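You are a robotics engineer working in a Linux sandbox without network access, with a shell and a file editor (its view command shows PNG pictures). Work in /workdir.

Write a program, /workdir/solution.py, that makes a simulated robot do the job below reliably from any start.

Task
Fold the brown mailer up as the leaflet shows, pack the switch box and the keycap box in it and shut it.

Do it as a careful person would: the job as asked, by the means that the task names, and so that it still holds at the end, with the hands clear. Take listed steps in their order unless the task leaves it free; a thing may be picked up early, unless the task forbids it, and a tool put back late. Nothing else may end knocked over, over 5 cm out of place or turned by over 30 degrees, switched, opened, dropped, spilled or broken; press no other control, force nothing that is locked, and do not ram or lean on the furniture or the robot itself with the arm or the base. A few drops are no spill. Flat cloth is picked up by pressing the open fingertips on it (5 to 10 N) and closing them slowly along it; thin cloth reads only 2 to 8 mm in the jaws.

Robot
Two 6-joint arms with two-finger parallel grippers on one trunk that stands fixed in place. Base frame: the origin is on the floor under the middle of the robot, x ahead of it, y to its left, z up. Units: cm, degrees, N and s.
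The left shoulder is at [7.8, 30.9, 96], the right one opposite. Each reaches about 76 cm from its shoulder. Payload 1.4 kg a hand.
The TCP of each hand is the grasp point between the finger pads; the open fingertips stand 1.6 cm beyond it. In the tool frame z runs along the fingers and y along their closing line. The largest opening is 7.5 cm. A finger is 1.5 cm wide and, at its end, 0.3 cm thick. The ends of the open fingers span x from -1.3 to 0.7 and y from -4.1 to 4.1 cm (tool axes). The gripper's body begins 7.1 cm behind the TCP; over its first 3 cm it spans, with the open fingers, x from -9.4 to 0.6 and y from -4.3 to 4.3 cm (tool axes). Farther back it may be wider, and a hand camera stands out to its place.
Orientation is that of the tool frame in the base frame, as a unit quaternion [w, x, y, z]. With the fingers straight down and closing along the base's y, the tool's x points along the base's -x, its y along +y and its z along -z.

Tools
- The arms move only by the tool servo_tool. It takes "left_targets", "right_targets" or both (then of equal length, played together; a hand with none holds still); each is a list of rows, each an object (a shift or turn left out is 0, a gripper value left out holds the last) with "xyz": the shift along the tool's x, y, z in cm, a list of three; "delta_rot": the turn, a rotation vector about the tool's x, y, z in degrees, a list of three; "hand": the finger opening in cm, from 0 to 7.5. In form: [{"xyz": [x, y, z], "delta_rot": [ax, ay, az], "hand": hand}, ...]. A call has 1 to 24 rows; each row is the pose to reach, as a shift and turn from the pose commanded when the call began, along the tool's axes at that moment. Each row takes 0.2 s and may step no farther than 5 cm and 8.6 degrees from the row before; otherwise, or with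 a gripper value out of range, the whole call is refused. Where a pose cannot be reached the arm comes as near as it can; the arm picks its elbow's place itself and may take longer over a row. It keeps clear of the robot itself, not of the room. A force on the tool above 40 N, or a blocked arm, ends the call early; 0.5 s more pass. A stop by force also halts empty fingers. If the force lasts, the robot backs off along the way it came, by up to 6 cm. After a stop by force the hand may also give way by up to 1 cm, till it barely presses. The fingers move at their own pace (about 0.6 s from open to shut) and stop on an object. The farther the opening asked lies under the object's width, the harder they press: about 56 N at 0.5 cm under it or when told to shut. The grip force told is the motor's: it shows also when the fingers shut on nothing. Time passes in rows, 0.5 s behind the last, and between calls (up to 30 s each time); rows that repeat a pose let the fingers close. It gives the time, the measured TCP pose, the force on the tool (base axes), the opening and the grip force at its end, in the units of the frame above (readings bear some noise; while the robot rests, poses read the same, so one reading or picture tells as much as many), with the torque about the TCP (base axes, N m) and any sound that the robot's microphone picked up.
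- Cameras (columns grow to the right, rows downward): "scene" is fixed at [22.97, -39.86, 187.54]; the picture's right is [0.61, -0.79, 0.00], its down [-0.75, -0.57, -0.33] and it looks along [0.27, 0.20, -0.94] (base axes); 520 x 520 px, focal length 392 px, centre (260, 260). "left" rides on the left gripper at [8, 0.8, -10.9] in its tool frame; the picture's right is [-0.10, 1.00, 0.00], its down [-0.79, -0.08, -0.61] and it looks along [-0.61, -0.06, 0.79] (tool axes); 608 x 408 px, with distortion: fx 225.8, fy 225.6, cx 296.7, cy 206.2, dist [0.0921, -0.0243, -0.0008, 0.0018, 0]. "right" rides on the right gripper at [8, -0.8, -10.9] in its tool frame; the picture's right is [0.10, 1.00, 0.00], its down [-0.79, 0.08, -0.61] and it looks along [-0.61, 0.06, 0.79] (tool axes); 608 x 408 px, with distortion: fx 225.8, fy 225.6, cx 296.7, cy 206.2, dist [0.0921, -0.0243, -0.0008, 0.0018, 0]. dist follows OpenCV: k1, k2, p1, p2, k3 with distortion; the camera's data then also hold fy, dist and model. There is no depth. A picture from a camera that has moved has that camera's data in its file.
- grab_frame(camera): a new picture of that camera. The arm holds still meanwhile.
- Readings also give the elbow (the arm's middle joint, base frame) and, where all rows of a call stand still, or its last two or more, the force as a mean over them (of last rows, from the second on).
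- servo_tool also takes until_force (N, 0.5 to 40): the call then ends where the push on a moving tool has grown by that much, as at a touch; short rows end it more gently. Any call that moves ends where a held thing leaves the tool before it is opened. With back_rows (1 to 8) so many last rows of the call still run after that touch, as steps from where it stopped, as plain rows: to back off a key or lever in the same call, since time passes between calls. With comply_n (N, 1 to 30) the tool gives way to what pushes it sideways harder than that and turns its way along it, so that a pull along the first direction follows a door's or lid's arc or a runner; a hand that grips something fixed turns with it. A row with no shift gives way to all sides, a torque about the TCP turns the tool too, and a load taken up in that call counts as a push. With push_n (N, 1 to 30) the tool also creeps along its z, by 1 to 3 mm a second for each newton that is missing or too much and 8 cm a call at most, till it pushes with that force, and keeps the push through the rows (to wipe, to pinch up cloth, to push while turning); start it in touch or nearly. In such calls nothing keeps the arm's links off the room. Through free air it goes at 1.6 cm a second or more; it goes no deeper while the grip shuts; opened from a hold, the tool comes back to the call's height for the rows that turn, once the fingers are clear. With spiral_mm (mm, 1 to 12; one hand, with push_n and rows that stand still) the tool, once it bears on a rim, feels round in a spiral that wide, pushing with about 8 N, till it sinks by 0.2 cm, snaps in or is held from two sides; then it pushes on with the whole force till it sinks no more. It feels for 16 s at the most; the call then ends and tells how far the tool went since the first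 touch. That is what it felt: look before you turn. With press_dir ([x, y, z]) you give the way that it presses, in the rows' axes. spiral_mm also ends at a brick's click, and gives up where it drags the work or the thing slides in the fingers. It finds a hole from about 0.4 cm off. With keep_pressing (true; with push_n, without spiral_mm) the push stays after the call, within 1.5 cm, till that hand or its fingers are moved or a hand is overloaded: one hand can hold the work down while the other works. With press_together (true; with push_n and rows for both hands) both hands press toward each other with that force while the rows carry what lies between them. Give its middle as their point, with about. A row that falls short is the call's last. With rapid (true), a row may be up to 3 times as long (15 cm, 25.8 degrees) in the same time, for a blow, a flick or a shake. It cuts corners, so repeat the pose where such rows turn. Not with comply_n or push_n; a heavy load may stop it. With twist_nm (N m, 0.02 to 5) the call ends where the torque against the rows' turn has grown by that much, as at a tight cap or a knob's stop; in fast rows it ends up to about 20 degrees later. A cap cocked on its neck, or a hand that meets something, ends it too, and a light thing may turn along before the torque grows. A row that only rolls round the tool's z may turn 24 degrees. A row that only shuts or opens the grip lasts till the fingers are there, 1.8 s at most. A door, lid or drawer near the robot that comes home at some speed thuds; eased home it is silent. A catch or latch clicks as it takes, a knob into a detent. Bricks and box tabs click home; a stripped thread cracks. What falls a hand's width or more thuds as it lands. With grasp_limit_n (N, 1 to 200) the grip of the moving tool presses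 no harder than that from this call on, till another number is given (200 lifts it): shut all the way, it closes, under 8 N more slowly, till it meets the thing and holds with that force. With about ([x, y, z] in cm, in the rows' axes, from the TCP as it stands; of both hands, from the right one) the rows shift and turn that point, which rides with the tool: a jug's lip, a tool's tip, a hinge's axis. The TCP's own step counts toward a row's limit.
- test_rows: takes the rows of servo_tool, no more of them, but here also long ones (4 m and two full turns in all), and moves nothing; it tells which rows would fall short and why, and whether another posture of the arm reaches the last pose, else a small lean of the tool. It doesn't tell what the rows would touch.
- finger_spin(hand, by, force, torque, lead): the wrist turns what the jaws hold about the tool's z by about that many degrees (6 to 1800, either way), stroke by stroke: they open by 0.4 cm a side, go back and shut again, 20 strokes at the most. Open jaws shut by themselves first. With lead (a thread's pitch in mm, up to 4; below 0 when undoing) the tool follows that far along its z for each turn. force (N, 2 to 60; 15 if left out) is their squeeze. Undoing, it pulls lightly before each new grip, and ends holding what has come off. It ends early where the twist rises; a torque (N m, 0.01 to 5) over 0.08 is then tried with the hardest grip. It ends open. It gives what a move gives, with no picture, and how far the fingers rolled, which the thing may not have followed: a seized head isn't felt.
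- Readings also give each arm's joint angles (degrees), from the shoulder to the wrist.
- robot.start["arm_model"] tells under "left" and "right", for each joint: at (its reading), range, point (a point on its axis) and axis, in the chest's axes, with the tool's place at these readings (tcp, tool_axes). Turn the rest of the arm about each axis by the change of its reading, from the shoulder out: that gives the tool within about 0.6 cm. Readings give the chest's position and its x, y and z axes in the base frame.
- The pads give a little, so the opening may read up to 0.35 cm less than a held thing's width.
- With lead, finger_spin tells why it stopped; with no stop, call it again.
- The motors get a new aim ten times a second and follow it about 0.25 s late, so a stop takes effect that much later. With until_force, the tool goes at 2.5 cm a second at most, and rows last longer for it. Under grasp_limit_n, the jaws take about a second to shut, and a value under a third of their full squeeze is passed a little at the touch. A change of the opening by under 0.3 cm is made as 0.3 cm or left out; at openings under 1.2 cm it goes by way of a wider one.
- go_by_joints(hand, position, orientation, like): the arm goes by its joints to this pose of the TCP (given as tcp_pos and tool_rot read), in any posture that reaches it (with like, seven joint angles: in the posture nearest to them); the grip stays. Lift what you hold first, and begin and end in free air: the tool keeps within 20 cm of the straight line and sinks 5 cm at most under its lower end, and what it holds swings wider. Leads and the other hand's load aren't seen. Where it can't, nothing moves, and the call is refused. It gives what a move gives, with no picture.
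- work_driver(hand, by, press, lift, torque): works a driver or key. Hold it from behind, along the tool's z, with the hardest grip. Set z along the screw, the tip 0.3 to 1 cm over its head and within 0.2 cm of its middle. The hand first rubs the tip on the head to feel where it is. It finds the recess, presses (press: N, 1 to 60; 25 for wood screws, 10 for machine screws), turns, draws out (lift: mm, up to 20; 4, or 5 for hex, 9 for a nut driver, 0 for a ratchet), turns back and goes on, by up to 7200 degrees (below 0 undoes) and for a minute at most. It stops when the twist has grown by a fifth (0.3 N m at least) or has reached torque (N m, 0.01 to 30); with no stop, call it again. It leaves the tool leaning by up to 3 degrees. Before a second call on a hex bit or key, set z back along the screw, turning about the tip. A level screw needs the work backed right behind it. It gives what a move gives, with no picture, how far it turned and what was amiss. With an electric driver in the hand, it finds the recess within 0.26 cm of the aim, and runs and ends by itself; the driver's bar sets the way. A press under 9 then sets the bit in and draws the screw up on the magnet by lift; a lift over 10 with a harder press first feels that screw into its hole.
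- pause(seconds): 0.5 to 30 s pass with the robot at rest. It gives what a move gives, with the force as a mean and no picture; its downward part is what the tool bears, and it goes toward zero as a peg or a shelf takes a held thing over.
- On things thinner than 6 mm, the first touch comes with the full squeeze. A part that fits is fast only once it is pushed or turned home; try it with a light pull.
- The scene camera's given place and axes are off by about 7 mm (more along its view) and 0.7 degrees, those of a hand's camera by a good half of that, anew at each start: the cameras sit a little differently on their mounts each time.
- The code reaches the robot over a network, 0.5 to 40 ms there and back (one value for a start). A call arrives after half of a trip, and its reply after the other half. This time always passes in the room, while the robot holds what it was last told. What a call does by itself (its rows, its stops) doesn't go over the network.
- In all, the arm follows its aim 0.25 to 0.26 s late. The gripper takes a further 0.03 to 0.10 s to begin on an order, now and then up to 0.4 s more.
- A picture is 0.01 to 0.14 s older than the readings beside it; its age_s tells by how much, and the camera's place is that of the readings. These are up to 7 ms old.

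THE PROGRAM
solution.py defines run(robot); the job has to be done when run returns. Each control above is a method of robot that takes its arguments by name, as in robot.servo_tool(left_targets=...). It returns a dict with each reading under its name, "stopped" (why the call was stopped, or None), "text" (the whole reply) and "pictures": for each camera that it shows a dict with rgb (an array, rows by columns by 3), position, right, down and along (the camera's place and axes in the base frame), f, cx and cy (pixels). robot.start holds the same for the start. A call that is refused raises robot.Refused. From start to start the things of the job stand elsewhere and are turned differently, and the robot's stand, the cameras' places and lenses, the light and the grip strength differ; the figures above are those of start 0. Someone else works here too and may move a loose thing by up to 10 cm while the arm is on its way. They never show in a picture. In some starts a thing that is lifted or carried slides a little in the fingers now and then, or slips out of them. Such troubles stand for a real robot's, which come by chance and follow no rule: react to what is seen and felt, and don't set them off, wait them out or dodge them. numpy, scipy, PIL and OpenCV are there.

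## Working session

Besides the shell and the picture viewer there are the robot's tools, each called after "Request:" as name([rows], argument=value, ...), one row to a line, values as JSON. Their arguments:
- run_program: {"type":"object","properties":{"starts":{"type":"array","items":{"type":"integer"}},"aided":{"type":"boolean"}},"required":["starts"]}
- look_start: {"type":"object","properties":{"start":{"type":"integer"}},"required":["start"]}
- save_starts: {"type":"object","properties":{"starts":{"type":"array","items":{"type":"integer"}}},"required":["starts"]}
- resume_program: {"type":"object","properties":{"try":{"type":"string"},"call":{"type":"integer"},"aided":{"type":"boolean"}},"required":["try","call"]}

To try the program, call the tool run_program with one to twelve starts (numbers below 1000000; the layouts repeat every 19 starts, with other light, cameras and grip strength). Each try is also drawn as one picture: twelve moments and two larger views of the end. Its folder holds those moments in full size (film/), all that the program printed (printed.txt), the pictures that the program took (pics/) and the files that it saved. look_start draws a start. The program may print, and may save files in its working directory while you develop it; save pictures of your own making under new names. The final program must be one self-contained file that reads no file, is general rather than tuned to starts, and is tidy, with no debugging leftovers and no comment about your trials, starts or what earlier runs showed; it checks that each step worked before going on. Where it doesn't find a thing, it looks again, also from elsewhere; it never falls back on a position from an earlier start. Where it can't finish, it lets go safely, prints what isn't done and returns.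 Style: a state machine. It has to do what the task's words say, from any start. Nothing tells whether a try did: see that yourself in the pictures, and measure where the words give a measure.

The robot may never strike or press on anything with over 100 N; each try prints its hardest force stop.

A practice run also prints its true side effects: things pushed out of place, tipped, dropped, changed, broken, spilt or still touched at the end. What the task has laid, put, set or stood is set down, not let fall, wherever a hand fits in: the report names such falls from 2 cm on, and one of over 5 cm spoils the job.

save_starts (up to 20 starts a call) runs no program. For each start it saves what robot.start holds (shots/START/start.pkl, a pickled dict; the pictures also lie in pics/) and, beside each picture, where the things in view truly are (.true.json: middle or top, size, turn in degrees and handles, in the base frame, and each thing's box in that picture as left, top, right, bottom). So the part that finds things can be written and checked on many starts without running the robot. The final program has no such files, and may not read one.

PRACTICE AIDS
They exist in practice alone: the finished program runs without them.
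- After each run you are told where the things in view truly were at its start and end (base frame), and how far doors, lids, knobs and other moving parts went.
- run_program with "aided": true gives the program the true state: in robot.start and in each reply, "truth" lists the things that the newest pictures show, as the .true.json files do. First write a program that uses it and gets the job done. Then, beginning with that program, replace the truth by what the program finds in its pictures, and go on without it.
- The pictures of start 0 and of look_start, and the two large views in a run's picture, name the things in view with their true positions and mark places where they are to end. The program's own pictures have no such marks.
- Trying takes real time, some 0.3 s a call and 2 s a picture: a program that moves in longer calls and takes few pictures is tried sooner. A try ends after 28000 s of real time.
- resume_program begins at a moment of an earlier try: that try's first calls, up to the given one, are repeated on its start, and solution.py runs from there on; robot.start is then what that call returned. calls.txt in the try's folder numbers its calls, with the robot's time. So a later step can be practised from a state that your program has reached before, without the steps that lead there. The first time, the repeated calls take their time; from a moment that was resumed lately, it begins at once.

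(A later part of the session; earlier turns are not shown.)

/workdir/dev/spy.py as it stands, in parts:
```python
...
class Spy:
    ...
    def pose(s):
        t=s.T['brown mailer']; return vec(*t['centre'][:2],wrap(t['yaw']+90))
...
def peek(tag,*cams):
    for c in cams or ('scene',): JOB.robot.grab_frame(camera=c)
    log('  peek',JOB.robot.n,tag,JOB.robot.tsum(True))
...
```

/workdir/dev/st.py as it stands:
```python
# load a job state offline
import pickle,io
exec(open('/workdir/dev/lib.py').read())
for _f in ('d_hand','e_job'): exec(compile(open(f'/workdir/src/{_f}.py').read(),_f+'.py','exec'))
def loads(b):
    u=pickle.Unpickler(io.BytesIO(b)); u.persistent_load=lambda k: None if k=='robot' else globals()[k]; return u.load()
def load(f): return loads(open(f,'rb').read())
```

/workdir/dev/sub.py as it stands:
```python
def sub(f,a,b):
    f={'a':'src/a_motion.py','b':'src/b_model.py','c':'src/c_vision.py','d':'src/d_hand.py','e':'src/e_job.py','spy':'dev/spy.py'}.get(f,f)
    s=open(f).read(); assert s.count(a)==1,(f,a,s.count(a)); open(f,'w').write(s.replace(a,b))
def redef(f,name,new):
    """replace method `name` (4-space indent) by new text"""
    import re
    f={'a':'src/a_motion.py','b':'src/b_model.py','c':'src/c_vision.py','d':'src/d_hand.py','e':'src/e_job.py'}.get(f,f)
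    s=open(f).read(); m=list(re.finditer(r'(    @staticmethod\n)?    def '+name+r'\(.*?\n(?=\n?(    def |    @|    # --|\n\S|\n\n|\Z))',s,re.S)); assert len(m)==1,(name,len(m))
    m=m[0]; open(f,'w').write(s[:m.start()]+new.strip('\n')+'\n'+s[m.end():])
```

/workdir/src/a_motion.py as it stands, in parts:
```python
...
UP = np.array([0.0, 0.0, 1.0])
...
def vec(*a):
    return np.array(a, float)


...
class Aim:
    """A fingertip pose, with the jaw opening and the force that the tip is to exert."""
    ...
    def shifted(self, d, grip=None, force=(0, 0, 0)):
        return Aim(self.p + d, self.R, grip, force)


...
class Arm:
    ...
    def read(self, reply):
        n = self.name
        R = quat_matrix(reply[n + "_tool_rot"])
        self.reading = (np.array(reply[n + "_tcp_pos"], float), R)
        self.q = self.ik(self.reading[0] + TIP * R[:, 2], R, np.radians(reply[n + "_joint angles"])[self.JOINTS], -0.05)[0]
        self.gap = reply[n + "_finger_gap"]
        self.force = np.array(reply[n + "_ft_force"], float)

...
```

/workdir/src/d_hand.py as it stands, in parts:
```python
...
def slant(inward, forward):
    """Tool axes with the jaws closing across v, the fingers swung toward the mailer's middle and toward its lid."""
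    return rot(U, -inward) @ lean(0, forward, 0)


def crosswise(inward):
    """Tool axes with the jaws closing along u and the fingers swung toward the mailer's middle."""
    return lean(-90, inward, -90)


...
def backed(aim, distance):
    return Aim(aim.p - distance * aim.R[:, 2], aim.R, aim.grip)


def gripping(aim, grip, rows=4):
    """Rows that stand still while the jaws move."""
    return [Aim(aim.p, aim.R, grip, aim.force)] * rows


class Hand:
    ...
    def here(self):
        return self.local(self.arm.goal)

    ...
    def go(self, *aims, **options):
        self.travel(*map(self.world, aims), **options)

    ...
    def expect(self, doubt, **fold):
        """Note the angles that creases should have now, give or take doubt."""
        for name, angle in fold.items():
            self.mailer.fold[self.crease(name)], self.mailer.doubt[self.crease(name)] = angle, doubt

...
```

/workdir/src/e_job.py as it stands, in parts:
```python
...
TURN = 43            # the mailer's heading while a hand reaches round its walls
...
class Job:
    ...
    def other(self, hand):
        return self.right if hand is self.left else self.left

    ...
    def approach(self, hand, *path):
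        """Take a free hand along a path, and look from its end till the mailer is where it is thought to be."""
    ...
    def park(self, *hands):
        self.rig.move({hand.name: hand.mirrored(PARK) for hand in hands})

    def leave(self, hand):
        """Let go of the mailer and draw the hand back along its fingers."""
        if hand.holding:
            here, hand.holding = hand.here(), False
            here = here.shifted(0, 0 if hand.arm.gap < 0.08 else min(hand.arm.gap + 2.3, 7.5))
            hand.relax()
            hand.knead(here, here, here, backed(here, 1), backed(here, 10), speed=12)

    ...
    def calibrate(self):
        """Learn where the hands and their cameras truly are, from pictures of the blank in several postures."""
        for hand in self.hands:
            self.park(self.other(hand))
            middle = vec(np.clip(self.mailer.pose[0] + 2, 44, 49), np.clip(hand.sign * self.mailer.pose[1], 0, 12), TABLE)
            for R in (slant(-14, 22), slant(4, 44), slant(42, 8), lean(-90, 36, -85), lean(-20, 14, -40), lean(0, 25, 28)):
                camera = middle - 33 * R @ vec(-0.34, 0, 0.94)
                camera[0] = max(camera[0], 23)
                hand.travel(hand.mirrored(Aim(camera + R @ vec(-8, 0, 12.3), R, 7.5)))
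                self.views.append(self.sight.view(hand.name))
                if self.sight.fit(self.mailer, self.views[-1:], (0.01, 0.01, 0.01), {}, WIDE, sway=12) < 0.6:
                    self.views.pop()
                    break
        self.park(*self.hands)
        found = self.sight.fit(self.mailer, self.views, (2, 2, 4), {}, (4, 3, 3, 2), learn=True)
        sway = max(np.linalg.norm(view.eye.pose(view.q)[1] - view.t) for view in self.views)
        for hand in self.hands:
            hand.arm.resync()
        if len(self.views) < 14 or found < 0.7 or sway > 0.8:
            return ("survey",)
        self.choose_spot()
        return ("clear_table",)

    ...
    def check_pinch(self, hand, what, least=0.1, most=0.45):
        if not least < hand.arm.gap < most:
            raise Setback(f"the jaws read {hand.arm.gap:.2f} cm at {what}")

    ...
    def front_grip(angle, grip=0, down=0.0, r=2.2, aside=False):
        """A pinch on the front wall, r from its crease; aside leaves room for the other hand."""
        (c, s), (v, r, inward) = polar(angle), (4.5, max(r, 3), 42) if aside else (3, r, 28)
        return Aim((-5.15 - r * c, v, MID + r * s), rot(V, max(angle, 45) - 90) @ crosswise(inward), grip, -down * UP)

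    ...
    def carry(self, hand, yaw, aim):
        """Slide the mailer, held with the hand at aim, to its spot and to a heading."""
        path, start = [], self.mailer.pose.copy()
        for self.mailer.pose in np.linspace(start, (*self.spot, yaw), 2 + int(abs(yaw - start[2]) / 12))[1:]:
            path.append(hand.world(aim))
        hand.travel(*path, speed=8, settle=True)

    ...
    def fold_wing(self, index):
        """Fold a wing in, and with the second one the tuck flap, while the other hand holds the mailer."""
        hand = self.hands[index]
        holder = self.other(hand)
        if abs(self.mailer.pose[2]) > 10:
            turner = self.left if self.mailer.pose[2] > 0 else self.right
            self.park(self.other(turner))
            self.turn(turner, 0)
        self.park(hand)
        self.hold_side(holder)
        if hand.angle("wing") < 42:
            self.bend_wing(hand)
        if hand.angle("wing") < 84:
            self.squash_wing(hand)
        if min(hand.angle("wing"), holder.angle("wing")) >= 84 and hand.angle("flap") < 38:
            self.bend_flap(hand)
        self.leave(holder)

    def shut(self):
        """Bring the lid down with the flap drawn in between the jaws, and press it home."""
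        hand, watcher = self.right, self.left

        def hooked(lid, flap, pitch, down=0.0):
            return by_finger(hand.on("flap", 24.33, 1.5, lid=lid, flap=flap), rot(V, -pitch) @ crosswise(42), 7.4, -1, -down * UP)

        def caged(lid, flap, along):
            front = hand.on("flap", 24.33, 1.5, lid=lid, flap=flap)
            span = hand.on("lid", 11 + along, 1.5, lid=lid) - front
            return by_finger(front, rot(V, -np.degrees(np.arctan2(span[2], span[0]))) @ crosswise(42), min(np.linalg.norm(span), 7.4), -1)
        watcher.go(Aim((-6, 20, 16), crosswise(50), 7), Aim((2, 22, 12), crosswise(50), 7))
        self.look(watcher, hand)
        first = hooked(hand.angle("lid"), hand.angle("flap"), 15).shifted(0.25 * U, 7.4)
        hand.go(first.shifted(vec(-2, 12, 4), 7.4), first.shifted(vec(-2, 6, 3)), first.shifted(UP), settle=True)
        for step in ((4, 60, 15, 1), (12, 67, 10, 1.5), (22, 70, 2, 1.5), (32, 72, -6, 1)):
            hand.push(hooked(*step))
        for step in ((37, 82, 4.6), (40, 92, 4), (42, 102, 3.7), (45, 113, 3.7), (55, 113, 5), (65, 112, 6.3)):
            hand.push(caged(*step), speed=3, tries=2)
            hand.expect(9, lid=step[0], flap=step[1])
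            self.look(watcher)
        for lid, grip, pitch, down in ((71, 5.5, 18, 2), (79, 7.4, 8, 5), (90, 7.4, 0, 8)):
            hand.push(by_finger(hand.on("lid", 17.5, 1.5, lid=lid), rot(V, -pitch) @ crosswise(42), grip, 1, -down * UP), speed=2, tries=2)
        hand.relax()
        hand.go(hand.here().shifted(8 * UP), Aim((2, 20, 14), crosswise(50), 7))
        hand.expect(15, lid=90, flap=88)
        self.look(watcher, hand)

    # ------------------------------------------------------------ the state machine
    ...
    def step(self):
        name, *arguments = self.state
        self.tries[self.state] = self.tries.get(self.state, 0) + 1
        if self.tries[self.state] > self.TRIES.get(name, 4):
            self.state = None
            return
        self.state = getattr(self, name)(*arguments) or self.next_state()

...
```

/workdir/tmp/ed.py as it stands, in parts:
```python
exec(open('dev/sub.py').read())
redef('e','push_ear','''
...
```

View /workdir/runs/070_start14/film.png

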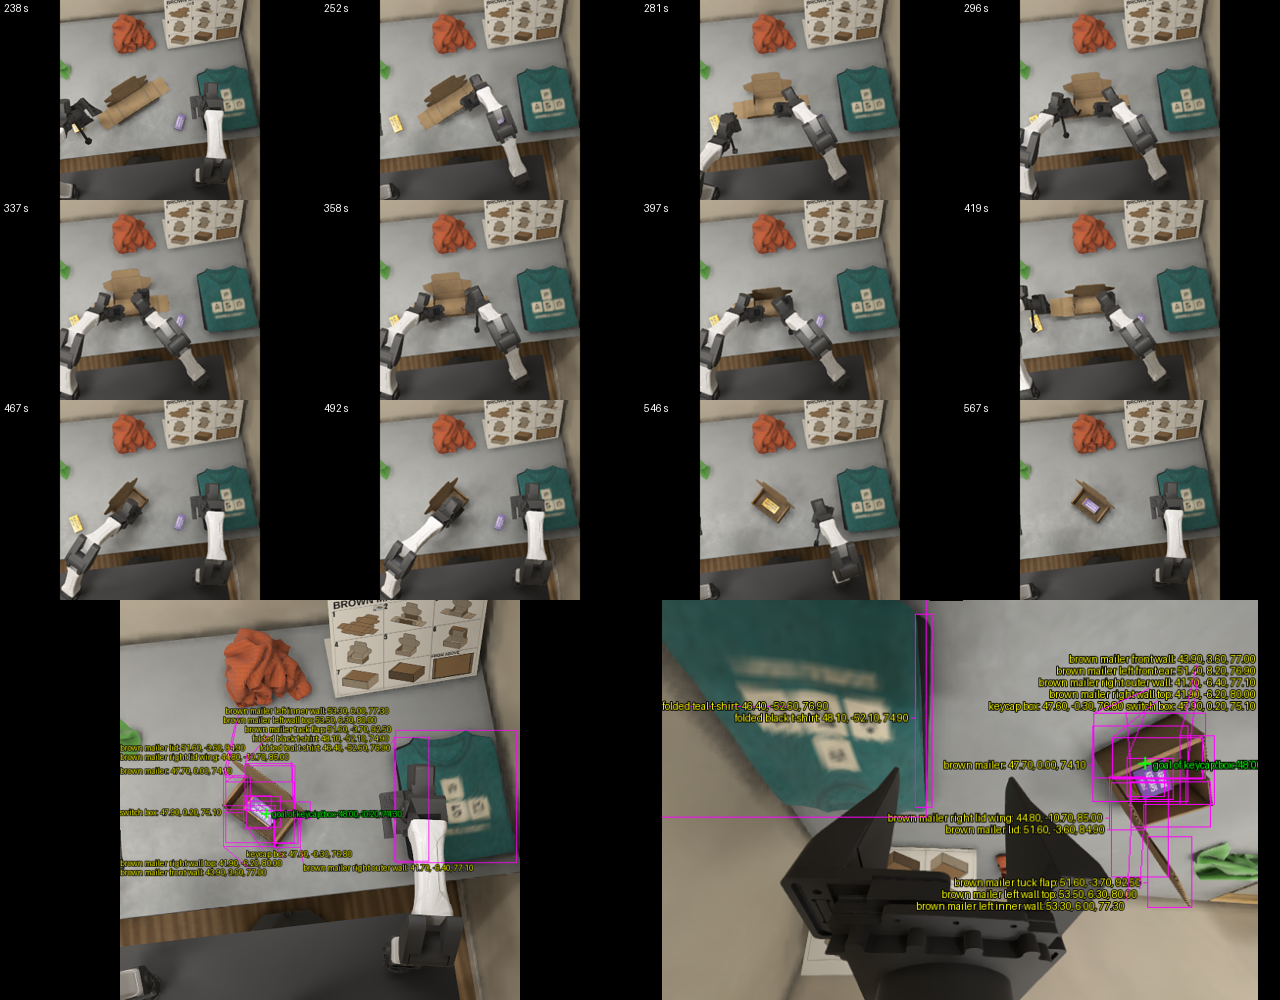

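```bash
cd /workdir && python3 - <<'E'
exec(open('dev/sub.py').read())
redef('e','turn','''
    def turn(self, yaw):
        """Bring the folded mailer to its spot and a heading by its front wall; each hand works the headings of its own side."""
        grip, clear = self.front_grip(90, r=3.2), Aim((-9, 12, 16), crosswise(28), 2.6)
        for _ in range(2):
            now = self.mailer.pose[2]
            if np.abs((self.mailer.pose - (*self.spot, yaw)) / (3, 3, 7)).max() < 1:
                return
            hand = self.left if (now if abs(now) > 15 else yaw + now) > 0 else self.right
            self.park(self.other(hand))
            self.approach(hand, clear, backed(grip.shifted(0, 2.6), 9))
            hand.go(backed(grip.shifted(0, 2.6), 4.5), settle=True)
            hand.holding = True
            hand.go(grip.shifted(0), *gripping(grip, 0), speed=7)
            self.check_pinch(hand, "the front wall")
            self.carry(hand, yaw * (hand.sign * yaw > 0), grip)
            self.leave(hand)
            hand.go(clear)
''')
sub('e','''        self.park(self.other(hand))
        if abs(self.mailer.pose[2] - hand.sign * TURN) > 6:
            self.turn(hand, hand.sign * TURN)
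''','''        self.turn(hand.sign * TURN)
        self.park(self.other(hand))
''')
sub('e','''        if abs(self.mailer.pose[2]) > 10:
            turner = self.left if self.mailer.pose[2] > 0 else self.right
            self.park(self.other(turner))
            self.turn(turner, 0)
''','''        self.turn(0)
''')
E
dev/mk 1 shut runs/070_start14/st354.st
```

```text
(no output)
```

Request:
resume_program(try="070_start14", call=354, aided=true)

```text
start 14: the program ran to its end; ended at 697 s after 85 calls; force stops 0; side effects: none; picture: runs/071_start14/film.png
truly, at the start (base frame, cm): brown mailer middle [36.1, 0.4, 74.1], turned -77.0 degrees; switch box middle [42.2, 24.4, 74.8], turned -14.0 degrees; brown mailer inside top [36.5, 0.5, 74.3], turned -77.0 degrees; keycap box middle [35.9, -25.5, 74.8], turned -23.0 degrees; brown mailer right front ear middle [30.9, -11.9, 74.1], turned to -0.0 degrees (shut 90.0, open 0.0); brown mailer left inner wall middle [31.9, 18.0, 74.1], turned to -0.0 degrees (shut 90.0, open 0.0); brown mailer left wall top middle [32.6, 15.0, 74.1], turned to -0.0 degrees (shut 90.0, open 0.0); brown mailer left outer wall middle [33.4, 11.8, 74.1], turned to -0.0 degrees (shut 90.0, open 0.0); brown mailer right outer wall middle [38.8, -11.0, 74.1], turned to -0.0 degrees (shut 90.0, open 0.0); brown mailer left back ear middle [41.3, 12.7, 74.1], turned to 0.0 degrees (shut 90.0, open 0.0); brown mailer right wall top middle [39.6, -14.2, 74.1], turned to -0.0 degrees (shut 90.0, open 0.0); brown mailer right inner wall middle [40.3, -17.2, 74.1], turned to -0.0 degrees (shut 90.0, open 0.0); brown mailer front wall middle [28.3, -1.5, 74.1], turned to 0.0 degrees (shut 90.0, open 0.0);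 brown mailer left front ear middle [25.9, 9.0, 74.1], turned to -0.0 degrees (shut 90.0, open 0.0); brown mailer left lid wing middle [49.3, 13.7, 74.1], turned to 0.0 degrees (shut 90.0, open 0.0); brown mailer right back ear middle [46.3, -8.2, 74.1], turned to 0.0 degrees (shut 90.0, open 0.0)
truly, at the end (base frame, cm): brown mailer middle [47.3, 0.1, 74.1], turned -91.0 degrees; switch box middle [47.3, 0.2, 75.1], turned -92.0 degrees; brown mailer inside top [47.7, 0.1, 74.3], turned -91.0 degrees; keycap box middle [47.5, -0.3, 76.8], turned 89.0 degrees; folded teal t-shirt middle [46.4, -52.6, 76.9], turned -89.0 degrees; folded black t-shirt middle [48.1, -52.1, 74.9], turned -91.0 degrees; cleaning caddy middle [43.3, 52.8, 75.2], turned -90.0 degrees; brown mailer right lid wing middle [50.4, -7.6, 85.0], turned to 91.6 degrees (shut 90.0, open 0.0); brown mailer right wall top middle [47.2, -8.5, 80.0], turned to 79.1 degrees (shut 90.0, open 0.0); brown mailer left lid wing middle [50.6, 7.7, 85.0], turned to 90.8 degrees (shut 90.0, open 0.0); brown mailer left wall top middle [47.4, 8.6, 80.0], turned to 76.7 degrees (shut 90.0, open 0.0); brown mailer left front ear middle [44.5, 8.6, 76.9], turned to 89.5 degrees (shut 90.0, open 0.0); brown mailer right outer wall middle [47.2, -8.8, 77.1], turned to 89.6 degrees (shut 90.0, open 0.0); brown mailer left outer wall middle [47.4, 8.9, 77.1], turned to 89.7 degrees (shut 90.0, open 0.0); brown mailer right inner wall middle [47.2, -8.1, 77.3], turned to 100.1 degrees (shut 90.0, open 0.0); brown mailer left inner wall middle [47.4, 8.2, 77.3], turned to 102.4 degrees (shut 90.0, open 0.0)
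truly, parts that move: brown mailer right front ear turns from 90 (shut) to 0 (open) degrees: -0 at the start, -0 to 89.8 on the way, 89.4 at the end; brown mailer left inner wall turns from 90 (shut) to 0 (open) degrees: -0 at the start, -0 to 102.9 on the way, 102.4 at the end; brown mailer left wall top turns from 90 (shut) to 0 (open) degrees: -0 at the start, -0 to 79.1 on the way, 76.7 at the end; brown mailer left outer wall turns from 90 (shut) to 0 (open) degrees: -0 at the start, -0 to 90.4 on the way, 89.7 at the end; brown mailer right outer wall turns from 90 (shut) to 0 (open) degrees: -0 at the start, -0 to 90.3 on the way, 89.6 at the end; brown mailer left back ear turns from 90 (shut) to 0 (open) degrees: 0 at the start, 0 to 89.5 on the way, 89.5 at the end; brown mailer right wall top turns from 90 (shut) to 0 (open) degrees: -0 at the start, -0 to 80.2 on the way, 79.1 at the end; brown mailer right inner wall turns from 90 (shut) to 0 (open) degrees: -0 at the start, -0 to 100.8 on the way, 100.1 at the end
```

```bash
cd /workdir && dev/lg 1; cut -c1-150 runs/071_start14/trace.txt | grep -v grab | grep -v -E "turn:|carry:|go_b"
```

```text
#### runs/071_start14
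== fold_wing 0 call 354 t565 M47.7,0.0,-43 B=89 F=90 fe+=89 fe-=89 i+=100 i-=99 o+=90 o-=90 t+=79 t-=80| look 358 r q1.00 d-0.1,0.0,-0.6| look 373 r q1.05 d-0.3,-0.0,-0.7| look 378 l q0.90 d-0.0,0.4,-2.0 w+8/1| look 386 l q0.95 d-0.1,0.7,-1.8| look 398 l q0.97 d-0.1,0.6,-1.3
== fold_wing 1 call 399 t629 M47.5,0.0,-3 F=90 fe+=90 fe-=90 i+=100 i-=100 o+=90 o-=90 w+=91| look 403 l q1.00 d-0.3,-0.1,-0.0| look 408 r q0.92 d0.1,-0.3,-0.2| look 415 r q1.00 d0.1,-0.8,-0.2 w-60/54| look 428 r q0.94 d-0.1,-0.7,0.1| look 431 r q0.80 d0.1,-0.1,-0.6| look 437 r q0.91 d-0.0,-0.3,-0.1
== shut call 438 t692 M47.3,0.1,-1 B=89 T=48 F=90 fe+=90 i+=102 i-=100 o+=90 o-=90 w+=91 w-=92
END 439 M47.3,0.1,-1 fe+=90 i-=100 o+=90 o-=90 w+=91 w-=92 swi 47.3,0.2,75.1 key 47.5,-0.3,76.8|
355 park:885   l(-33.7,16.5,22.2) e(0.1,0.2,0.2) g7.49 M47.7,0.0,-43
356 approach:877   r(-5.1,7.2,11.3) e(0.1,0.0,0.0) g2.59 M47.7,0.0,-43
368 leave:893   r(-5.2,7.7,12.3) e(-0.0,0.0,0.1) g2.54 M47.6,0.0,0
370 park:885   l(-12.8,35.1,22.2) e(0.2,0.1,0.2) g7.49 M47.6,0.0,0
371 approach:877   r(-6.1,8.5,12.0) e(-0.1,-0.0,-0.0) g3.24 M47.6,0.0,0
374 hold_side:1394   r(-3.5,8.5,7.9) e(0.0,-0.0,-0.1) g3.24 M47.6,0.0,0
375 hold_side:1396   r(-1.9,8.3,4.4) e(0.3,-0.2,0.2) g0.86 M47.7,0.3,0
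376 approach:877   l(5.3,19.2,17.9) e(-0.1,0.1,-0.1) g4.01 M47.7,0.3,0
379 bend_wing:1405   l(4.5,14.2,14.5) e(0.0,-0.1,0.1) g4.01 M47.7,0.3,0
380 bend_wing:1405   l(4.5,14.3,14.3) e(0.1,-0.0,0.0) g4.01 M47.7,0.3,0
381 bend_wing:1406   l(4.8,9.5,10.5) e(-0.3,-0.1,-0.1) g0.22 M47.7,0.3,0 w+=7
382 bend_wing:1408   l(3.2,6.7,10.6) e(-0.4,-0.4,-0.0) g0.22 M47.7,0.3,0 w+=107
383 bend_wing:1409   l(-1.6,11.9,15.7) e(-0.0,0.0,0.1) g3.00 M47.8,0.3,-1 i-=101 w+=53
384 approach:877   l(4.1,18.5,14.2) e(-0.1,0.1,0.0) g3.91 M47.8,0.3,-1
387 squash_wing:1418   l(4.1,13.0,11.7) e(0.0,-0.0,0.1) g3.91 M47.8,0.3,-1
388 squash_wing:1420   l(4.2,9.4,11.6) e(0.1,-0.1,-0.0) g3.91 M47.8,0.3,-1 w+=60
389 squash_wing:1420   l(3.6,7.0,11.9) e(-0.5,-1.0,0.3) g3.91 M47.8,0.3,-1 w+=94
390 squash_wing:1420   l(3.7,7.2,11.9) e(-0.4,-0.8,0.3) g3.91 M47.8,0.3,-1
391 squash_wing:1420   l(3.8,6.0,11.8) e(-0.3,-0.5,0.2) g3.91 M47.8,0.3,-1 t1 w+=109
392 squash_wing:1420   l(4.0,6.2,11.8) e(-0.1,-0.3,0.1) g3.91 M47.8,0.3,-1 t1
393 squash_wing:1420   l(4.3,5.5,11.5) e(0.2,0.5,-0.1) g3.91 M47.8,0.3,-1 t1 L=-2 w+=120
394 squash_wing:1420   l(4.1,5.2,11.5) e(0.0,0.2,-0.1) g3.91 M47.8,0.2,-1 t1 w+=122
395 squash_wing:1422   l(5.4,4.9,11.5) e(-0.3,0.4,-0.1) g0.46 M47.9,0.1,-1 w+=172
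396 squash_wing:1424   l(2.4,4.7,11.4) e(0.0,0.2,-0.3) g7.03 M47.9,0.1,-1 w+=91
397 squash_wing:1425   l(2.7,17.6,13.9) e(0.1,0.1,0.2) g7.03 M47.9,0.1,-1 L=0
399 leave:893   r(-10.0,9.5,10.8) e(-0.1,0.0,-0.1) g3.17 M47.5,0.0,-3
400 park:885   r(-12.1,36.3,21.9) e(-0.0,0.2,-0.1) g7.46 M47.5,0.0,-3
401 approach:877   l(-6.0,8.4,12.1) e(0.0,-0.1,0.1) g3.24 M47.5,0.0,-3
404 hold_side:1394   l(-3.5,8.4,8.1) e(-0.0,-0.1,0.1) g3.24 M47.5,0.0,-3
405 hold_side:1396   l(-2.0,8.3,4.4) e(0.2,-0.2,0.2) g0.86 M47.5,-0.3,-3 i+=102
406 approach:877   r(5.6,19.1,18.0) e(0.0,-0.0,0.0) g3.96 M47.5,-0.3,-3
409 bend_wing:1405   r(5.0,14.4,14.3) e(-0.0,-0.0,-0.0) g3.96 M47.5,-0.3,-3
410 bend_wing:1406   r(5.0,9.6,10.7) e(-0.1,-0.0,0.1) g0.22 M47.5,-0.3,-3
411 bend_wing:1408   r(3.3,6.9,10.8) e(-0.2,-0.2,0.2) g0.22 M47.6,-0.3,-3 w-=109
412 bend_wing:1409   r(-1.7,11.8,15.8) e(0.1,-0.1,0.1) g3.00 M47.6,-0.2,-3 w-=54
413 approach:877   r(4.0,18.6,14.0) e(-0.0,0.1,-0.1) g3.91 M47.6,-0.2,-3
416 squash_wing:1418   r(4.1,13.0,11.5) e(-0.0,-0.0,-0.1) g3.91 M47.6,-0.2,-3
417 squash_wing:1420   r(4.2,9.3,11.9) e(0.1,-0.2,0.3) g3.89 M47.6,-0.2,-3 w-=63
418 squash_wing:1420   r(4.1,9.3,11.7) e(-0.0,-0.2,0.1) g3.89 M47.6,-0.2,-3
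419 squash_wing:1420   r(3.7,7.0,11.9) e(-0.4,-1.0,0.3) g3.91 M47.6,-0.2,-3 t1 w-=98
420 squash_wing:1420   r(3.5,7.3,11.8) e(-0.6,-0.7,0.2) g3.91 M47.6,-0.2,-3 w-=96
421 squash_wing:1420   r(3.8,6.4,12.0) e(-0.3,-0.1,0.3) g3.91 M47.6,-0.2,-3 t1 w-=108
422 squash_wing:1420   r(4.1,6.4,11.7) e(0.0,-0.1,0.1) g3.91 M47.7,-0.2,-3 t1
423 squash_wing:1420   r(4.2,5.6,11.0) e(0.1,0.6,-0.6) g3.91 M47.7,-0.2,-3 t1 L=-2 w-=124
424 squash_wing:1420   r(4.0,5.1,11.0) e(-0.1,0.1,-0.6) g3.91 M47.7,-0.2,-3 w-=127
425 squash_wing:1422   r(5.2,4.9,11.2) e(-0.5,0.4,-0.4) g0.50 M47.7,-0.1,-3 w-=172
426 squash_wing:1424   r(2.5,4.5,11.5) e(0.1,0.0,-0.1) g7.01 M47.7,-0.1,-3 w-=92
427 squash_wing:1425   r(2.6,17.7,13.4) e(-0.0,0.1,-0.3) g7.01 M47.7,-0.1,-3
429 approach:877   r(5.6,15.9,22.7) e(-0.1,0.1,-0.0) g4.01 M47.7,-0.1,-3
432 bend_flap:1435   r(5.4,10.8,20.9) e(-0.1,-0.3,0.0) g4.01 M47.7,-0.1,-3
433 bend_flap:1435   r(5.5,11.1,20.8) e(0.0,0.0,-0.0) g4.01 M47.7,-0.1,-3
434 bend_flap:1436   r(5.3,4.5,18.1) e(-0.1,-0.1,-0.1) g0.22 M47.7,-0.1,-3
435 bend_flap:1438   r(5.6,4.9,16.0) e(0.4,0.3,0.2) g0.22 M47.7,-0.1,-3 B=86 T=98 L=-9
436 bend_flap:1440   r(1.2,12.0,19.5) e(0.0,-0.0,0.1) g3.00 M47.8,-0.1,-3 B=89 T=48 L=-0
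438 leave:893   l(-10.2,8.6,10.8) e(0.0,-0.2,-0.1) g3.17 M47.3,0.1,-1 t+=77
439 park:885   l(-15.2,34.7,22.0) e(0.1,0.0,-0.0) g7.46 r(-11.7,35.3,22.0) e(-0.0,0.1,0.0) g7.49 M47.3,0.1,-1
```

```bash
cd /workdir && python3 - <<'E'
exec(open('dev/sub.py').read())
sub('e','''        hand.go(hand.here().shifted(8 * UP), Aim((2, 20, 14), crosswise(50), 7))
        hand.expect(15, lid=90, flap=88)
''','''        hand.expect(15, lid=90, flap=88)
        hand.go(hand.here().shifted(vec(0, 3, 6)), Aim((-6, 14, 14), slant(25, 25), 7))
''')
E
dev/mk 1 "" && python3 dev/mock3.py 14 | sed -n '/== pack/,$p' | cut -c1-900
cat > tmp/xp.py <<'E'
def XP(J):
    J.step()
    peek('end','scene','left','right')
E
dev/mk 1 "" runs/071_start14/st438.st tmp/xp.py
```

```text
== pack 0 call 172 t0  |carry:1191 lB:w+=0.6
== pack 1 call 197 t0  |carry:1191 rB:w-=0.6
== fold_wing 0 call 230 t0  |bend_wing:1408 hands=0.8
== fold_wing 1 call 260 t0  |bend_wing:1408 hands=0.7 |approach:877 r:wrist=-0.1 |bend_flap:1438 r:wrist=-0.1
== shut call 288 t0  |shut:1476 rB:T=0.7 |shut:1478 rB:L=0.2 rB:T=0.0 rB:w-=0.1 r:elbow=-17.8 r:wrist=-2.0 |shut:1478 r:elbow=-18.1
END 305 
```

Request:
resume_program(try="071_start14", call=438, aided=true)

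```text
start 14: the program ran to its end; ended at 734 s after 46 calls; force stops 0; side effects: none; picture: runs/072_start14/film.png
truly, at the start (base frame, cm): brown mailer middle [36.1, 0.4, 74.1], turned -77.0 degrees; switch box middle [42.2, 24.4, 74.8], turned -14.0 degrees; brown mailer inside top [36.5, 0.5, 74.3], turned -77.0 degrees; keycap box middle [35.9, -25.5, 74.8], turned -23.0 degrees; brown mailer right front ear middle [30.9, -11.9, 74.1], turned to -0.0 degrees (shut 90.0, open 0.0); brown mailer left inner wall middle [31.9, 18.0, 74.1], turned to -0.0 degrees (shut 90.0, open 0.0); brown mailer left wall top middle [32.6, 15.0, 74.1], turned to -0.0 degrees (shut 90.0, open 0.0); brown mailer left outer wall middle [33.4, 11.8, 74.1], turned to -0.0 degrees (shut 90.0, open 0.0); brown mailer right outer wall middle [38.8, -11.0, 74.1], turned to -0.0 degrees (shut 90.0, open 0.0); brown mailer left back ear middle [41.3, 12.7, 74.1], turned to 0.0 degrees (shut 90.0, open 0.0); brown mailer right wall top middle [39.6, -14.2, 74.1], turned to -0.0 degrees (shut 90.0, open 0.0); brown mailer right inner wall middle [40.3, -17.2, 74.1], turned to -0.0 degrees (shut 90.0, open 0.0); brown mailer front wall middle [28.3, -1.5, 74.1], turned to 0.0 degrees (shut 90.0, open 0.0); brown mailer left front ear middle [25.9, 9.0, 74.1], turned to -0.0 degrees (shut 90.0, open 0.0); brown mailer left lid wing middle [49.3, 13.7, 74.1], turned to 0.0 degrees (shut 90.0, open 0.0); brown mailer right back ear middle [46.3, -8.2, 74.1], turned to 0.0 degrees (shut 90.0, open 0.0)
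truly, at the end (base frame, cm): brown mailer middle [55.3, -0.2, 74.1], turned -76.0 degrees; switch box middle [54.8, -0.1, 75.1], turned -77.0 degrees; brown mailer inside top [55.7, -0.1, 74.3], turned -76.0 degrees; keycap box middle [55.2, -0.6, 76.8], turned 103.0 degrees; brown mailer right lid wing middle [57.0, -7.7, 81.3], turned to 91.5 degrees (shut 90.0, open 0.0); brown mailer right wall top middle [57.4, -8.5, 80.0], turned to 79.1 degrees (shut 90.0, open 0.0); brown mailer right front ear middle [54.6, -9.2, 76.9], turned to 89.5 degrees (shut 90.0, open 0.0); brown mailer tuck flap middle [50.0, -1.6, 85.8], turned to 41.3 degrees (shut 90.0, open 0.0); brown mailer right outer wall middle [57.5, -8.8, 77.1], turned to 89.6 degrees (shut 90.0, open 0.0); brown mailer right inner wall middle [57.4, -8.1, 77.3], turned to 100.1 degrees (shut 90.0, open 0.0); brown mailer lid middle [56.3, 0.0, 83.0], turned to 51.7 degrees (shut 90.0, open 0.0); brown mailer left wall top middle [53.2, 8.0, 80.0], turned to 76.7 degrees (shut 90.0, open 0.0); brown mailer left lid wing middle [53.2, 7.1, 81.3], turned to 90.8 degrees (shut 90.0, open 0.0); brown mailer front wall middle [50.3, -1.5, 77.0], turned to 89.8 degrees (shut 90.0, open 0.0); brown mailer left outer wall middle [53.1, 8.3, 77.1], turned to 89.7 degrees (shut 90.0, open 0.0); brown mailer left inner wall middle [53.3, 7.6, 77.3], turned to 102.4 degrees (shut 90.0, open 0.0)
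truly, parts that move: brown mailer right front ear turns from 90 (shut) to 0 (open) degrees: -0 at the start, -0 to 89.5 on the way, 89.5 at the end; brown mailer left inner wall turns from 90 (shut) to 0 (open) degrees: -0 at the start, -0 to 102.9 on the way, 102.4 at the end; brown mailer left wall top turns from 90 (shut) to 0 (open) degrees: -0 at the start, -0 to 79 on the way, 76.7 at the end; brown mailer left outer wall turns from 90 (shut) to 0 (open) degrees: -0 at the start, -0 to 90.4 on the way, 89.7 at the end; brown mailer right outer wall turns from 90 (shut) to 0 (open) degrees: -0 at the start, -0 to 90.3 on the way, 89.6 at the end; brown mailer left back ear turns from 90 (shut) to 0 (open) degrees: 0 at the start, 0 to 89.8 on the way, 89.5 at the end; brown mailer right wall top turns from 90 (shut) to 0 (open) degrees: -0 at the start, -0 to 80.2 on the way, 79.1 at the end; brown mailer right inner wall turns from 90 (shut) to 0 (open) degrees: -0 at the start, -0 to 100.8 on the way, 100.1 at the end
```

```bash
cd /workdir && dev/lg 1; cut -c1-150 runs/072_start14/trace.txt | grep -v -E "turn:|carry:|go_b"
```

```text
#### runs/072_start14
== shut call 438 t692 M47.3,0.1,-1 be+=90 T=48 F=90 fe+=90 i+=102 o+=90 o-=90 t+=77 t-=79 w+=91 w-=92| look 441 lr q1.03 d-0.0,0.1,0.2| look 452 l q0.97 d0.0,0.8,-0.5! T81/64!| look 456 l q0.98 d0.0,0.9,-0.3! T114/62!| look 459 l q0.97 d0.0,0.9,-0.7! T115/57!| look 463 l q1.02 d-0.1,0.9,-0.8! T115/54!| look 467 l q0.97 d-0.2,0.9,-1.5! T113/53!| look 469 l q1.04 d-0.3,0.8,-1.2! T114/53!| look 481 lr q0.83 d0.0,0.3,0.2 L58/52| peek 484 end M55.3,-0.2,14 T=41 F=90 fe-=90 i+=102 i-=100 L=52 o+=90 o-=90 w+=91 w-=92
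END 484 M55.3,-0.2,14 T=41 F=90 fe-=90 i+=102 i-=100 L=52 o+=90 o-=90 w+=91 w-=92 swi 54.8,-0.1,75.1 key 55.2,-0.6,76.8|
439 shut:1471   l(2.1,21.9,12.1) e(0.1,-0.1,0.1) g6.96 M47.3,0.1,-1 i-=100
440 look:859 grab  M47.3,0.1,-1 fe-=89
441 look:859 grab  M47.3,0.1,-1 B=89
442 shut:1474   r(7.1,1.3,20.4) e(-0.1,-0.2,0.1) g7.42 M47.3,0.1,-1
443 shut:1474   r(7.2,1.4,20.2) e(0.1,-0.1,-0.1) g7.42 M47.3,0.1,-1
444 shut:1476   r(6.2,1.4,19.3) e(0.2,-0.1,0.6) g7.42 M47.3,0.1,-1 T=54 L=3
445 shut:1476   r(6.1,1.4,19.1) e(0.1,-0.1,0.4) g7.42 M47.3,0.1,-1 T=58
446 shut:1476   r(4.4,1.4,17.5) e(0.1,-0.1,0.1) g7.42 M47.3,0.0,-1 B=91 T=65 L=12
447 shut:1476   r(2.7,1.6,15.8) e(0.2,0.1,0.0) g7.42 M47.3,0.0,-1 T=67 L=24
448 shut:1476   r(1.0,1.6,13.9) e(0.1,0.1,0.1) g7.42 M47.3,0.0,-1 T=65 L=36
449 shut:1478   r(0.1,1.0,12.5) e(0.2,-0.5,1.2) g6.96 M47.3,0.1,-1 L=42
450 shut:1478   r(-0.5,1.3,11.5) e(-0.5,-0.2,0.2) g6.94 M47.3,0.1,-1 T=64
451 shut:1478   r(-0.4,1.3,11.5) e(-0.3,-0.2,0.1) g6.94 M47.3,0.1,-1
452 look:859 grab  M47.3,0.1,-1
453 shut:1478   r(-1.2,1.7,10.0) e(-0.4,0.2,-0.2) g6.94 M48.4,0.3,1 T=70 L=47
454 shut:1478   r(-0.4,1.3,10.2) e(0.4,-0.2,0.1) g6.96 M48.4,0.3,1 L=53
455 shut:1478   r(-0.7,1.4,10.5) e(0.1,-0.1,0.3) g6.94 M48.4,0.3,1 T=62
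456 look:859 grab  M48.4,0.3,1
457 shut:1478   r(-1.1,1.6,10.0) e(-0.5,0.1,0.3) g6.65 M49.0,0.3,2 T=60 L=58
458 shut:1478   r(-0.6,1.5,9.6) e(-0.0,-0.0,-0.1) g6.65 M49.5,0.5,2 T=57 L=61
459 look:859 grab  M49.5,0.5,2
460 shut:1478   r(-0.7,1.5,9.0) e(-0.3,0.0,-0.3) g6.05 M50.8,0.5,3 T=54 L=69
461 shut:1478   r(-0.6,1.6,8.9) e(-0.1,0.1,-0.3) g6.05 M51.0,0.5,3
462 shut:1478   r(-0.4,1.5,9.2) e(0.0,-0.0,-0.1) g6.05 M51.2,0.5,3
463 look:859 grab  M51.2,0.5,3
464 shut:1478   r(-0.8,1.8,8.4) e(0.6,0.3,-0.3) g5.04 M54.2,0.8,10 L=74
465 shut:1478   r(-0.9,1.6,8.6) e(0.4,0.1,-0.1) g5.04 M54.2,0.8,10
466 shut:1478   r(-1.0,1.6,8.7) e(0.4,0.1,-0.0) g5.04 M54.2,0.8,10 L=71
467 look:859 grab  M54.2,0.8,10
468 shut:1478   r(-2.5,1.4,7.8) e(-0.2,-0.1,-0.0) g4.15 M56.4,1.5,14 L=80
469 look:859 grab  M56.4,1.5,14
470 shut:1482   r(-4.0,1.7,6.7) e(-0.5,0.2,-0.8) g5.54 M56.6,1.5,14 L=82
471 shut:1482   r(-3.9,1.7,6.7) e(-0.4,0.2,-0.8) g5.54 M56.7,1.5,14
472 shut:1482   r(-3.8,1.6,6.6) e(-0.3,0.1,-0.9) g5.54 M56.7,1.5,15 L=84
473 shut:1482   r(-4.3,1.8,6.6) e(0.5,0.3,-0.4) g7.46 M56.6,1.5,15 T=48
474 shut:1482   r(-4.8,1.8,6.8) e(-0.0,0.3,-0.2) g7.46 M56.2,1.3,13
475 shut:1482   r(-4.8,1.8,6.7) e(-0.0,0.3,-0.3) g7.46 M56.2,1.3,13
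476 shut:1482   r(-4.8,1.6,6.7) e(0.2,0.1,0.5) g7.44 M56.2,1.3,13 T=43
477 shut:1482   r(-4.8,1.6,6.7) e(0.2,0.1,0.5) g7.44 M56.2,1.3,13 T=41 L=86
478 shut:1482   r(-4.7,1.5,6.7) e(0.3,-0.0,0.5) g7.44 M56.2,1.3,13
479 shut:1485   r(-5.9,14.1,14.0) e(0.1,0.1,0.0) g6.96 M55.3,-0.2,14 L=52
480 look:859 grab  M55.3,-0.2,14
481 look:859 grab  M55.3,-0.2,14
482  grab  M55.3,-0.2,14
483  grab  M55.3,-0.2,14
484  grab  M55.3,-0.2,14
```

```bash
cd /workdir && python3 dev/lk.py runs/072_start14 441 452 459; wc dev/*.py; grep -n "caged\|def .*shut\|hook" dev/*.py | cut -c1-200 | head -20
```

```text
441 q1.03 [-0.05  0.07  0.18] {}
452 q0.97 [ 0.02  0.84 -0.54] {'flap': (81, 64, 9)}
459 q0.97 [ 0.04  0.88 -0.65] {'flap': (115, 57, 9)}
   25    71  1296 dev/fr.py
   15    34   989 dev/fr2.py
   29    91  1434 dev/fr3.py
   26    73  1492 dev/hand.py
   32    83  1570 dev/kin.py
   57   193  3224 dev/kinc.py
   15    49   856 dev/lib.py
   23   113  1383 dev/lk.py
   52   162  2712 dev/mock.py
   48   139  2449 dev/mock2.py
   73   223  3967 dev/mock3.py
   44   125  2984 dev/model0.py
   11    52   728 dev/mont.py
   92   352  5650 dev/plan.py
  107   444  6357 dev/spy.py
    7    30   365 dev/st.py
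    9    34   725 dev/sub.py
  358  1408 25162 dev/xp2.py
 1023  3676 63343 total
dev/xp2.py:317:def shut(x):
dev/xp2.py:328:def shut(x):
dev/xp2.py:339:def shut(x):
```

View /workdir/tmp/a.png

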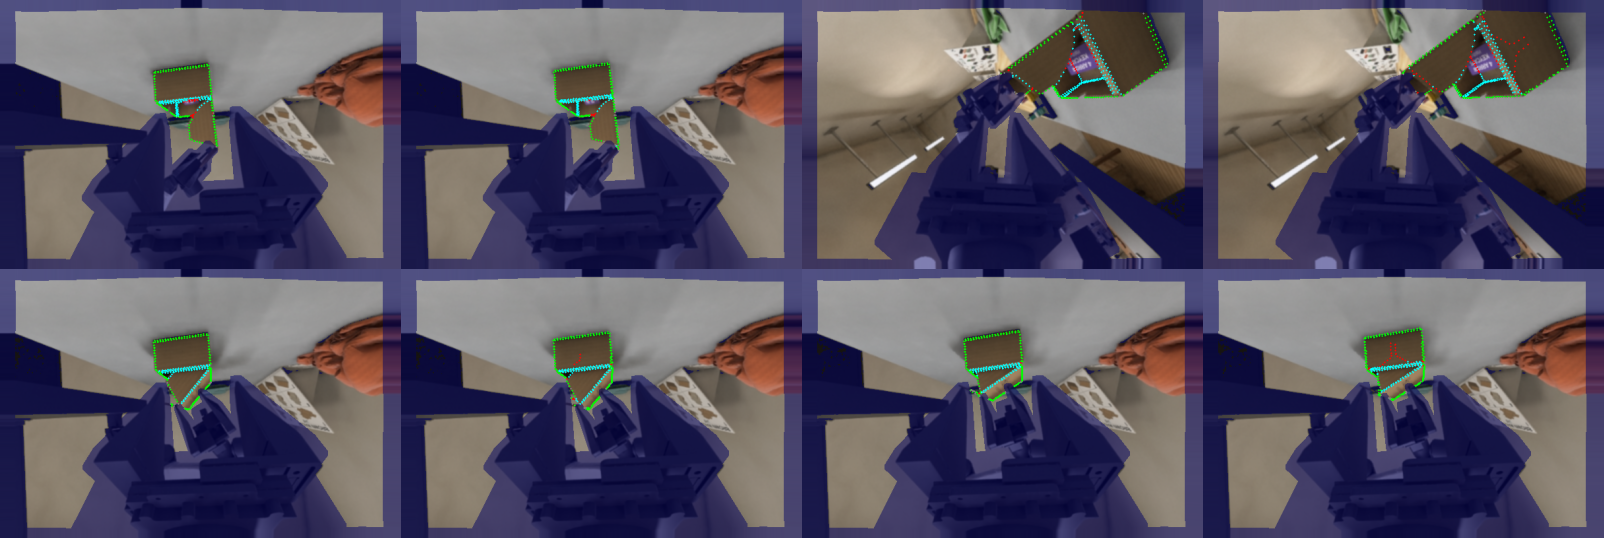

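```bash
cd /workdir && sed -n 300,358p dev/xp2.py | cut -c1-260; cat dev/hand.py
```

```text
def Sq(x,v,g,f=0,back=.7,p=65,L=0):
    R=rot(V,-L+1)@lean(-90,p,-90); return fing(on(x,'lid',11+5.6,v,.15-back,lid=L),R,g,1,(0,-f,0))
def squash(x):
    a=Sq(x,13,3.9); x.mv(w=[back_off(a,6,3.9),a],settle='w'); x.st('beside','w')
    for v,f,w in ((9.5,1,60),(8,5,88),(6.5,5,115),(5,3,135)):
        x.ex(wing=w); push(x,w=[Sq(x,v,3.9,f)],who='w',n=1); x.snap('h'); x.st(f'v{v}')
    relax(x); x.ex(wing=170); x.mv(w=[Sq(x,4.5,g,0,.3) for g in (3,2,1,0,0,0,0)]); x.snap('h','w'); x.st('squashed'); log(x.g.arms[x.hw].gap)
    x.mv(w=[Sq(x,4.5,g,0,.6) for g in (1.5,3,4.5,6,7,7)]); x.ex(wing=95); x.mv(w=Sq(x,13,7)); x.snap('h','w'); x.st('off','w'); x.spy.pause(seconds=20); x.snap('w'); x.spy.shown={}; x.st('later','w')
def Wl(g,z=2.,f=0,u=-2.2): return Aim((u,-8.5,z),RL(0,48),g,(0,0,-f))
def hold_wall(x):
    x.mv(h=[Wl(3.5,11,u=-5),Wl(3.5,8,u=-3.5)],settle='h'); x.mv(h=[Wl(3.5,4.2)],speed=8); x.mv(h=[Wl(0,4.2)]*4+[Wl(0,4.2,3)]); x.st('holding','h')
def let_go(x,who):
    a=x.at(who); x.mv(**{who:[a.shifted(0*UP,3.5)]*3+[a.shifted(vec(-2,0,5),3.5),a.shifted(vec(-6,0,9),3.5)]}); fresh(x,who)
def Cs(x,L,T,rf=3.9,rl=3.9,g=None,v=2.,f=0,pit=None):
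    a=on(x,'flap',20.93+rf,v,0,lid=L,flap=T); b=on(x,'lid',20.93-rl,v,0,lid=L); d=b-a
    pit=max(np.degrees(np.arctan2(d[2],d[0])),np.interp(L,[5,45],[5,-12])) if pit is None else pit
    return fing(a,rot(V,-pit)@lean(-90,42,-90),min(np.linalg.norm(d),7.4) if g is None else g,-1,(0,0,-f))
def shut(x):
    L,T=x.fold('lid'),x.fold('flap'); a=Cs(x,L,T,g=7.4); x.mv(w=[a.shifted(vec(0,6,5),7.4),a.shifted(1.5*UP)],settle='w'); x.st('above','w')
    for L,T,f in ((20,48,1),(35,53,2),(45,60,2),(46,75,2),(46,90,2),(48,108,2),(57,108,3),(65,106,3)):
        x.ex(lid=L,flap=T); x.mv(w=Cs(x,L,T,f=f),speed=3); x.mv(w=[Cs(x,L,T,f=f)]*2); x.snap('h'); x.st(f'L{L} T{T} g{x.g.arms[x.hw].gap}','w')
    x.save('r')
    for L,g,pit,f in ((70,6,22,5),(78,7.4,12,8),(90,7.4,0,10)):
        x.ex(lid=L,flap=95); x.mv(w=fing(on(x,'lid',17.,2,0,lid=L),rot(V,-pit)@lean(-90,42,-90),g,1,(0,0,-f)),speed=2); x.snap('h'); x.st(f'L{L}','w')
    x.mv(w=x.at('w').shifted(8*UP)); x.snap('h'); x.st('off','w'); x.spy.pause(seconds=30); x.snap('h','w'); x.spy.shown={}; x.st('later','w')
def Cs(x,L,T,pit,rf=3.1,g=None,v=1.5,f=0,slack=0):
    a=on(x,'flap',20.93+rf,v,0,lid=L,flap=T); b=on(x,'lid',20.93,v,0,lid=L); n=vec(cs(L)[0],0,cs(L)[1]); y=vec(cs(pit)[0],0,cs(pit)[1])
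    return fing(a,rot(V,-pit)@lean(-90,42,-90),min((b-a)@n/(y@n)+slack,7.4) if g is None else g,-1,(0,0,-f))
def shut(x):
    L,T=x.fold('lid'),x.fold('flap'); a=Cs(x,L,T,15,g=5).shifted(.25*U,5); x.mv(w=[a.shifted(vec(-2,6,3),5),a.shifted(1.*UP)],settle='w'); x.st('above','w')
    for L,T,pit,g,f in ((4,62,12,5,1),(12,70,8,5.5,2),(22,72,2,6,2),(34,72,-4,6,2),(44,74,-6,None,2),(45,90,0,None,2),(47,108,10,None,2),(57,108,20,None,3),(66,106,28,None,3)):
        a=Cs(x,L,T,pit,g=g,f=f); x.ex(lid=L,flap=T); x.mv(w=a,speed=3); x.mv(w=[a]*2); x.snap('h'); x.st(f'L{L} T{T} g{x.g.arms[x.hw].gap}','w')
    x.save('r')
    for L,g,pit,f in ((70,5.5,22,5),(78,7.4,12,8),(90,7.4,0,10)):
        x.ex(lid=L,flap=95); x.mv(w=fing(on(x,'lid',17.8,1.5,0,lid=L),rot(V,-pit)@lean(-90,42,-90),g,1,(0,0,-f)),speed=2); x.snap('h'); x.st(f'L{L}','w')
    x.mv(w=x.at('w').shifted(8*UP)); x.snap('h'); x.st('off','w'); x.spy.pause(seconds=30); x.snap('h','w'); x.spy.shown={}; x.st('later','w')
def Cb(x,L,T,a_,rf=3.4,v=1.5):
    a=on(x,'flap',20.93+rf,v,0,lid=L,flap=T); d=on(x,'lid',11+a_,v,0,lid=L)-a
    return fing(a,rot(V,-np.degrees(np.arctan2(d[2],d[0])))@lean(-90,42,-90),min(np.linalg.norm(d),7.4),-1)
def shut(x):
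    L,T=x.fold('lid'),x.fold('flap'); a=Cs(x,L,T,15,3.4,g=7.4).shifted(.25*U,7.4); x.mv(w=[a.shifted(vec(-2,6,3),7.4),a.shifted(1.*UP)],settle='w'); x.st('above','w')
    for L,T,pit,f in ((4,60,15,1),(12,67,10,1.5),(22,70,2,1.5),(32,72,-6,1)):
        a=Cs(x,L,T,pit,3.4,g=7.4,f=f); x.ex(lid=L,flap=T); push(x,w=[a],who='w',n=1); x.snap('h'); x.st(f'L{L} T{T}','w')
    for L,T,a_ in ((37,82,4.6),(40,92,4),(42,102,3.7),(45,113,3.7),(55,113,5),(65,112,6.3)):
        a=Cb(x,L,T,a_); x.ex(lid=L,flap=T); push(x,w=[a],who='w',n=2,speed=3); x.snap('h'); x.st(f'L{L} T{T} g{x.g.arms[x.hw].gap}','w')
    x.save('r')
    for L,g,pit,f in ((71,5.5,18,2),(79,7.4,8,5),(90,7.4,0,8)):
        x.ex(lid=L,flap=95); push(x,w=[fing(on(x,'lid',17.5,1.5,0,lid=L),rot(V,-pit)@lean(-90,42,-90),g,1,(0,0,-f))],who='w',speed=2); x.snap('h'); x.st(f'L{L}','w')
    relax(x); x.mv(w=x.at('w').shifted(8*UP)); x.snap('h'); x.st('off','w'); x.spy.pause(seconds=30); x.snap('h','w'); x.spy.shown={}; x.st('later','w')
def peel(x,N=4,top=60,lat=8,pit=5,which='front',speed=4):
    uu=-7.3 if which=='front' else 7.3
    R=RL(lat,pit); g=4.5
    def E(th,out=0,z=0,n=0,t=0,down=0):
        c,s=cs(th); return fing((uu,8.5+(4.8+out)*c+.15*s,.15+(4.8+out)*s-.15*c+z),R,g,1,(0,-n*c-t*s,-n*s+t*c-down))
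    x.mv(w=[E(0,1,8),E(0,.8,1.2)],settle='w'); x.mv(w=[E(0,.8),E(0,.8,down=1.5)],speed=2); x.st('down','w')
    x.mv(w=[E(0,0,n=1,down=1.5),E(0,0,n=N,down=1.5)],speed=1.5); x.st('in','w')
    for ths in ((0,5,10),(20,30),(40,50),(top,)):
        x.ex(**{which+'_ear':ths[-1]}); x.mv(w=[E(t,n=N,t=min(t/15,1.2)) for t in ths],speed=speed); x.st(f'th{ths[-1]}','w')
    x.ex(**{which+'_ear':20}); x.mv(w=[E(top,0),E(top,2,2)],speed=8); x.st('off','w'); x.snap('w')
import numpy as np
from scipy.spatial import cKDTree
def _grid(f,na,nb):
    a,b=np.meshgrid(np.linspace(0,1,na),np.linspace(0,1,nb)); return np.stack(f(a.ravel(),b.ravel()),-1)
H=[0,2.5,4,5.2,6.3,7,8]; XL=[-.5,-2.7,-4,-5,-7,-9.4,-9.4]; TH=[.3,.7,1.1,1.7,2.3,2.5,2.5]
def _finger():
    P=[]
    for h in np.arange(0,8.01,.4):
        xl,t=np.interp(h,H,XL),np.interp(h,H,TH)
        for x in np.linspace(xl,.6,int((.6-xl)/.5)+2):
            for y in np.linspace(0,t,int(t/.8)+2): P.append((x,y,-h))
    return np.array(P)
def _box(lo,hi,s=.7):
    G=np.stack(np.meshgrid(*[np.linspace(a,b,int((b-a)/s)+2) for a,b in zip(lo,hi)]),-1).reshape(-1,3)
    return G[((G==lo)|(G==hi)).any(1)]
def cyl(a,b,r):
    d=(b-a)/np.linalg.norm(b-a); e=np.cross(d,(.3,.5,.81)); e/=np.linalg.norm(e); f=np.cross(d,e)
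    t,w=np.meshgrid(np.linspace(0,1,int(np.linalg.norm(b-a)/.9)+2),np.linspace(0,6.283,20)); t,w=t.ravel()[:,None],w.ravel()[:,None]
    return a+t*(b-a)+r*(np.cos(w)*e+np.sin(w)*f)
FING=_finger()
BODY=np.vstack([_box((-9.6,-4.6,-10.5),(.6,4.6,-8)),_box((-9.6,-1.5,-12.5),(-7.3,1.5,-10.5)),cyl(np.array([-4.45,0,-10.5]),np.array([-4.45,0,-24]),2.9)])
def cam(s): return np.vstack([_box((-1.6,-.5+.4*s,-13.5),(7,.5+.4*s,-12.5)),_box((6.4,-1.2+.8*s,-14.2),(9.4,1.2+.8*s,-11.2))])
def handpts(name,p,R,g):
    L=np.vstack([FING+(0,g/2,0),FING*(1,-1,1)-(0,g/2,0),BODY,cam(1 if name=='left' else -1)])
    return L@R.T+p
def gap(A,B): return cKDTree(A).query(B,distance_upper_bound=12)[0].min()
```

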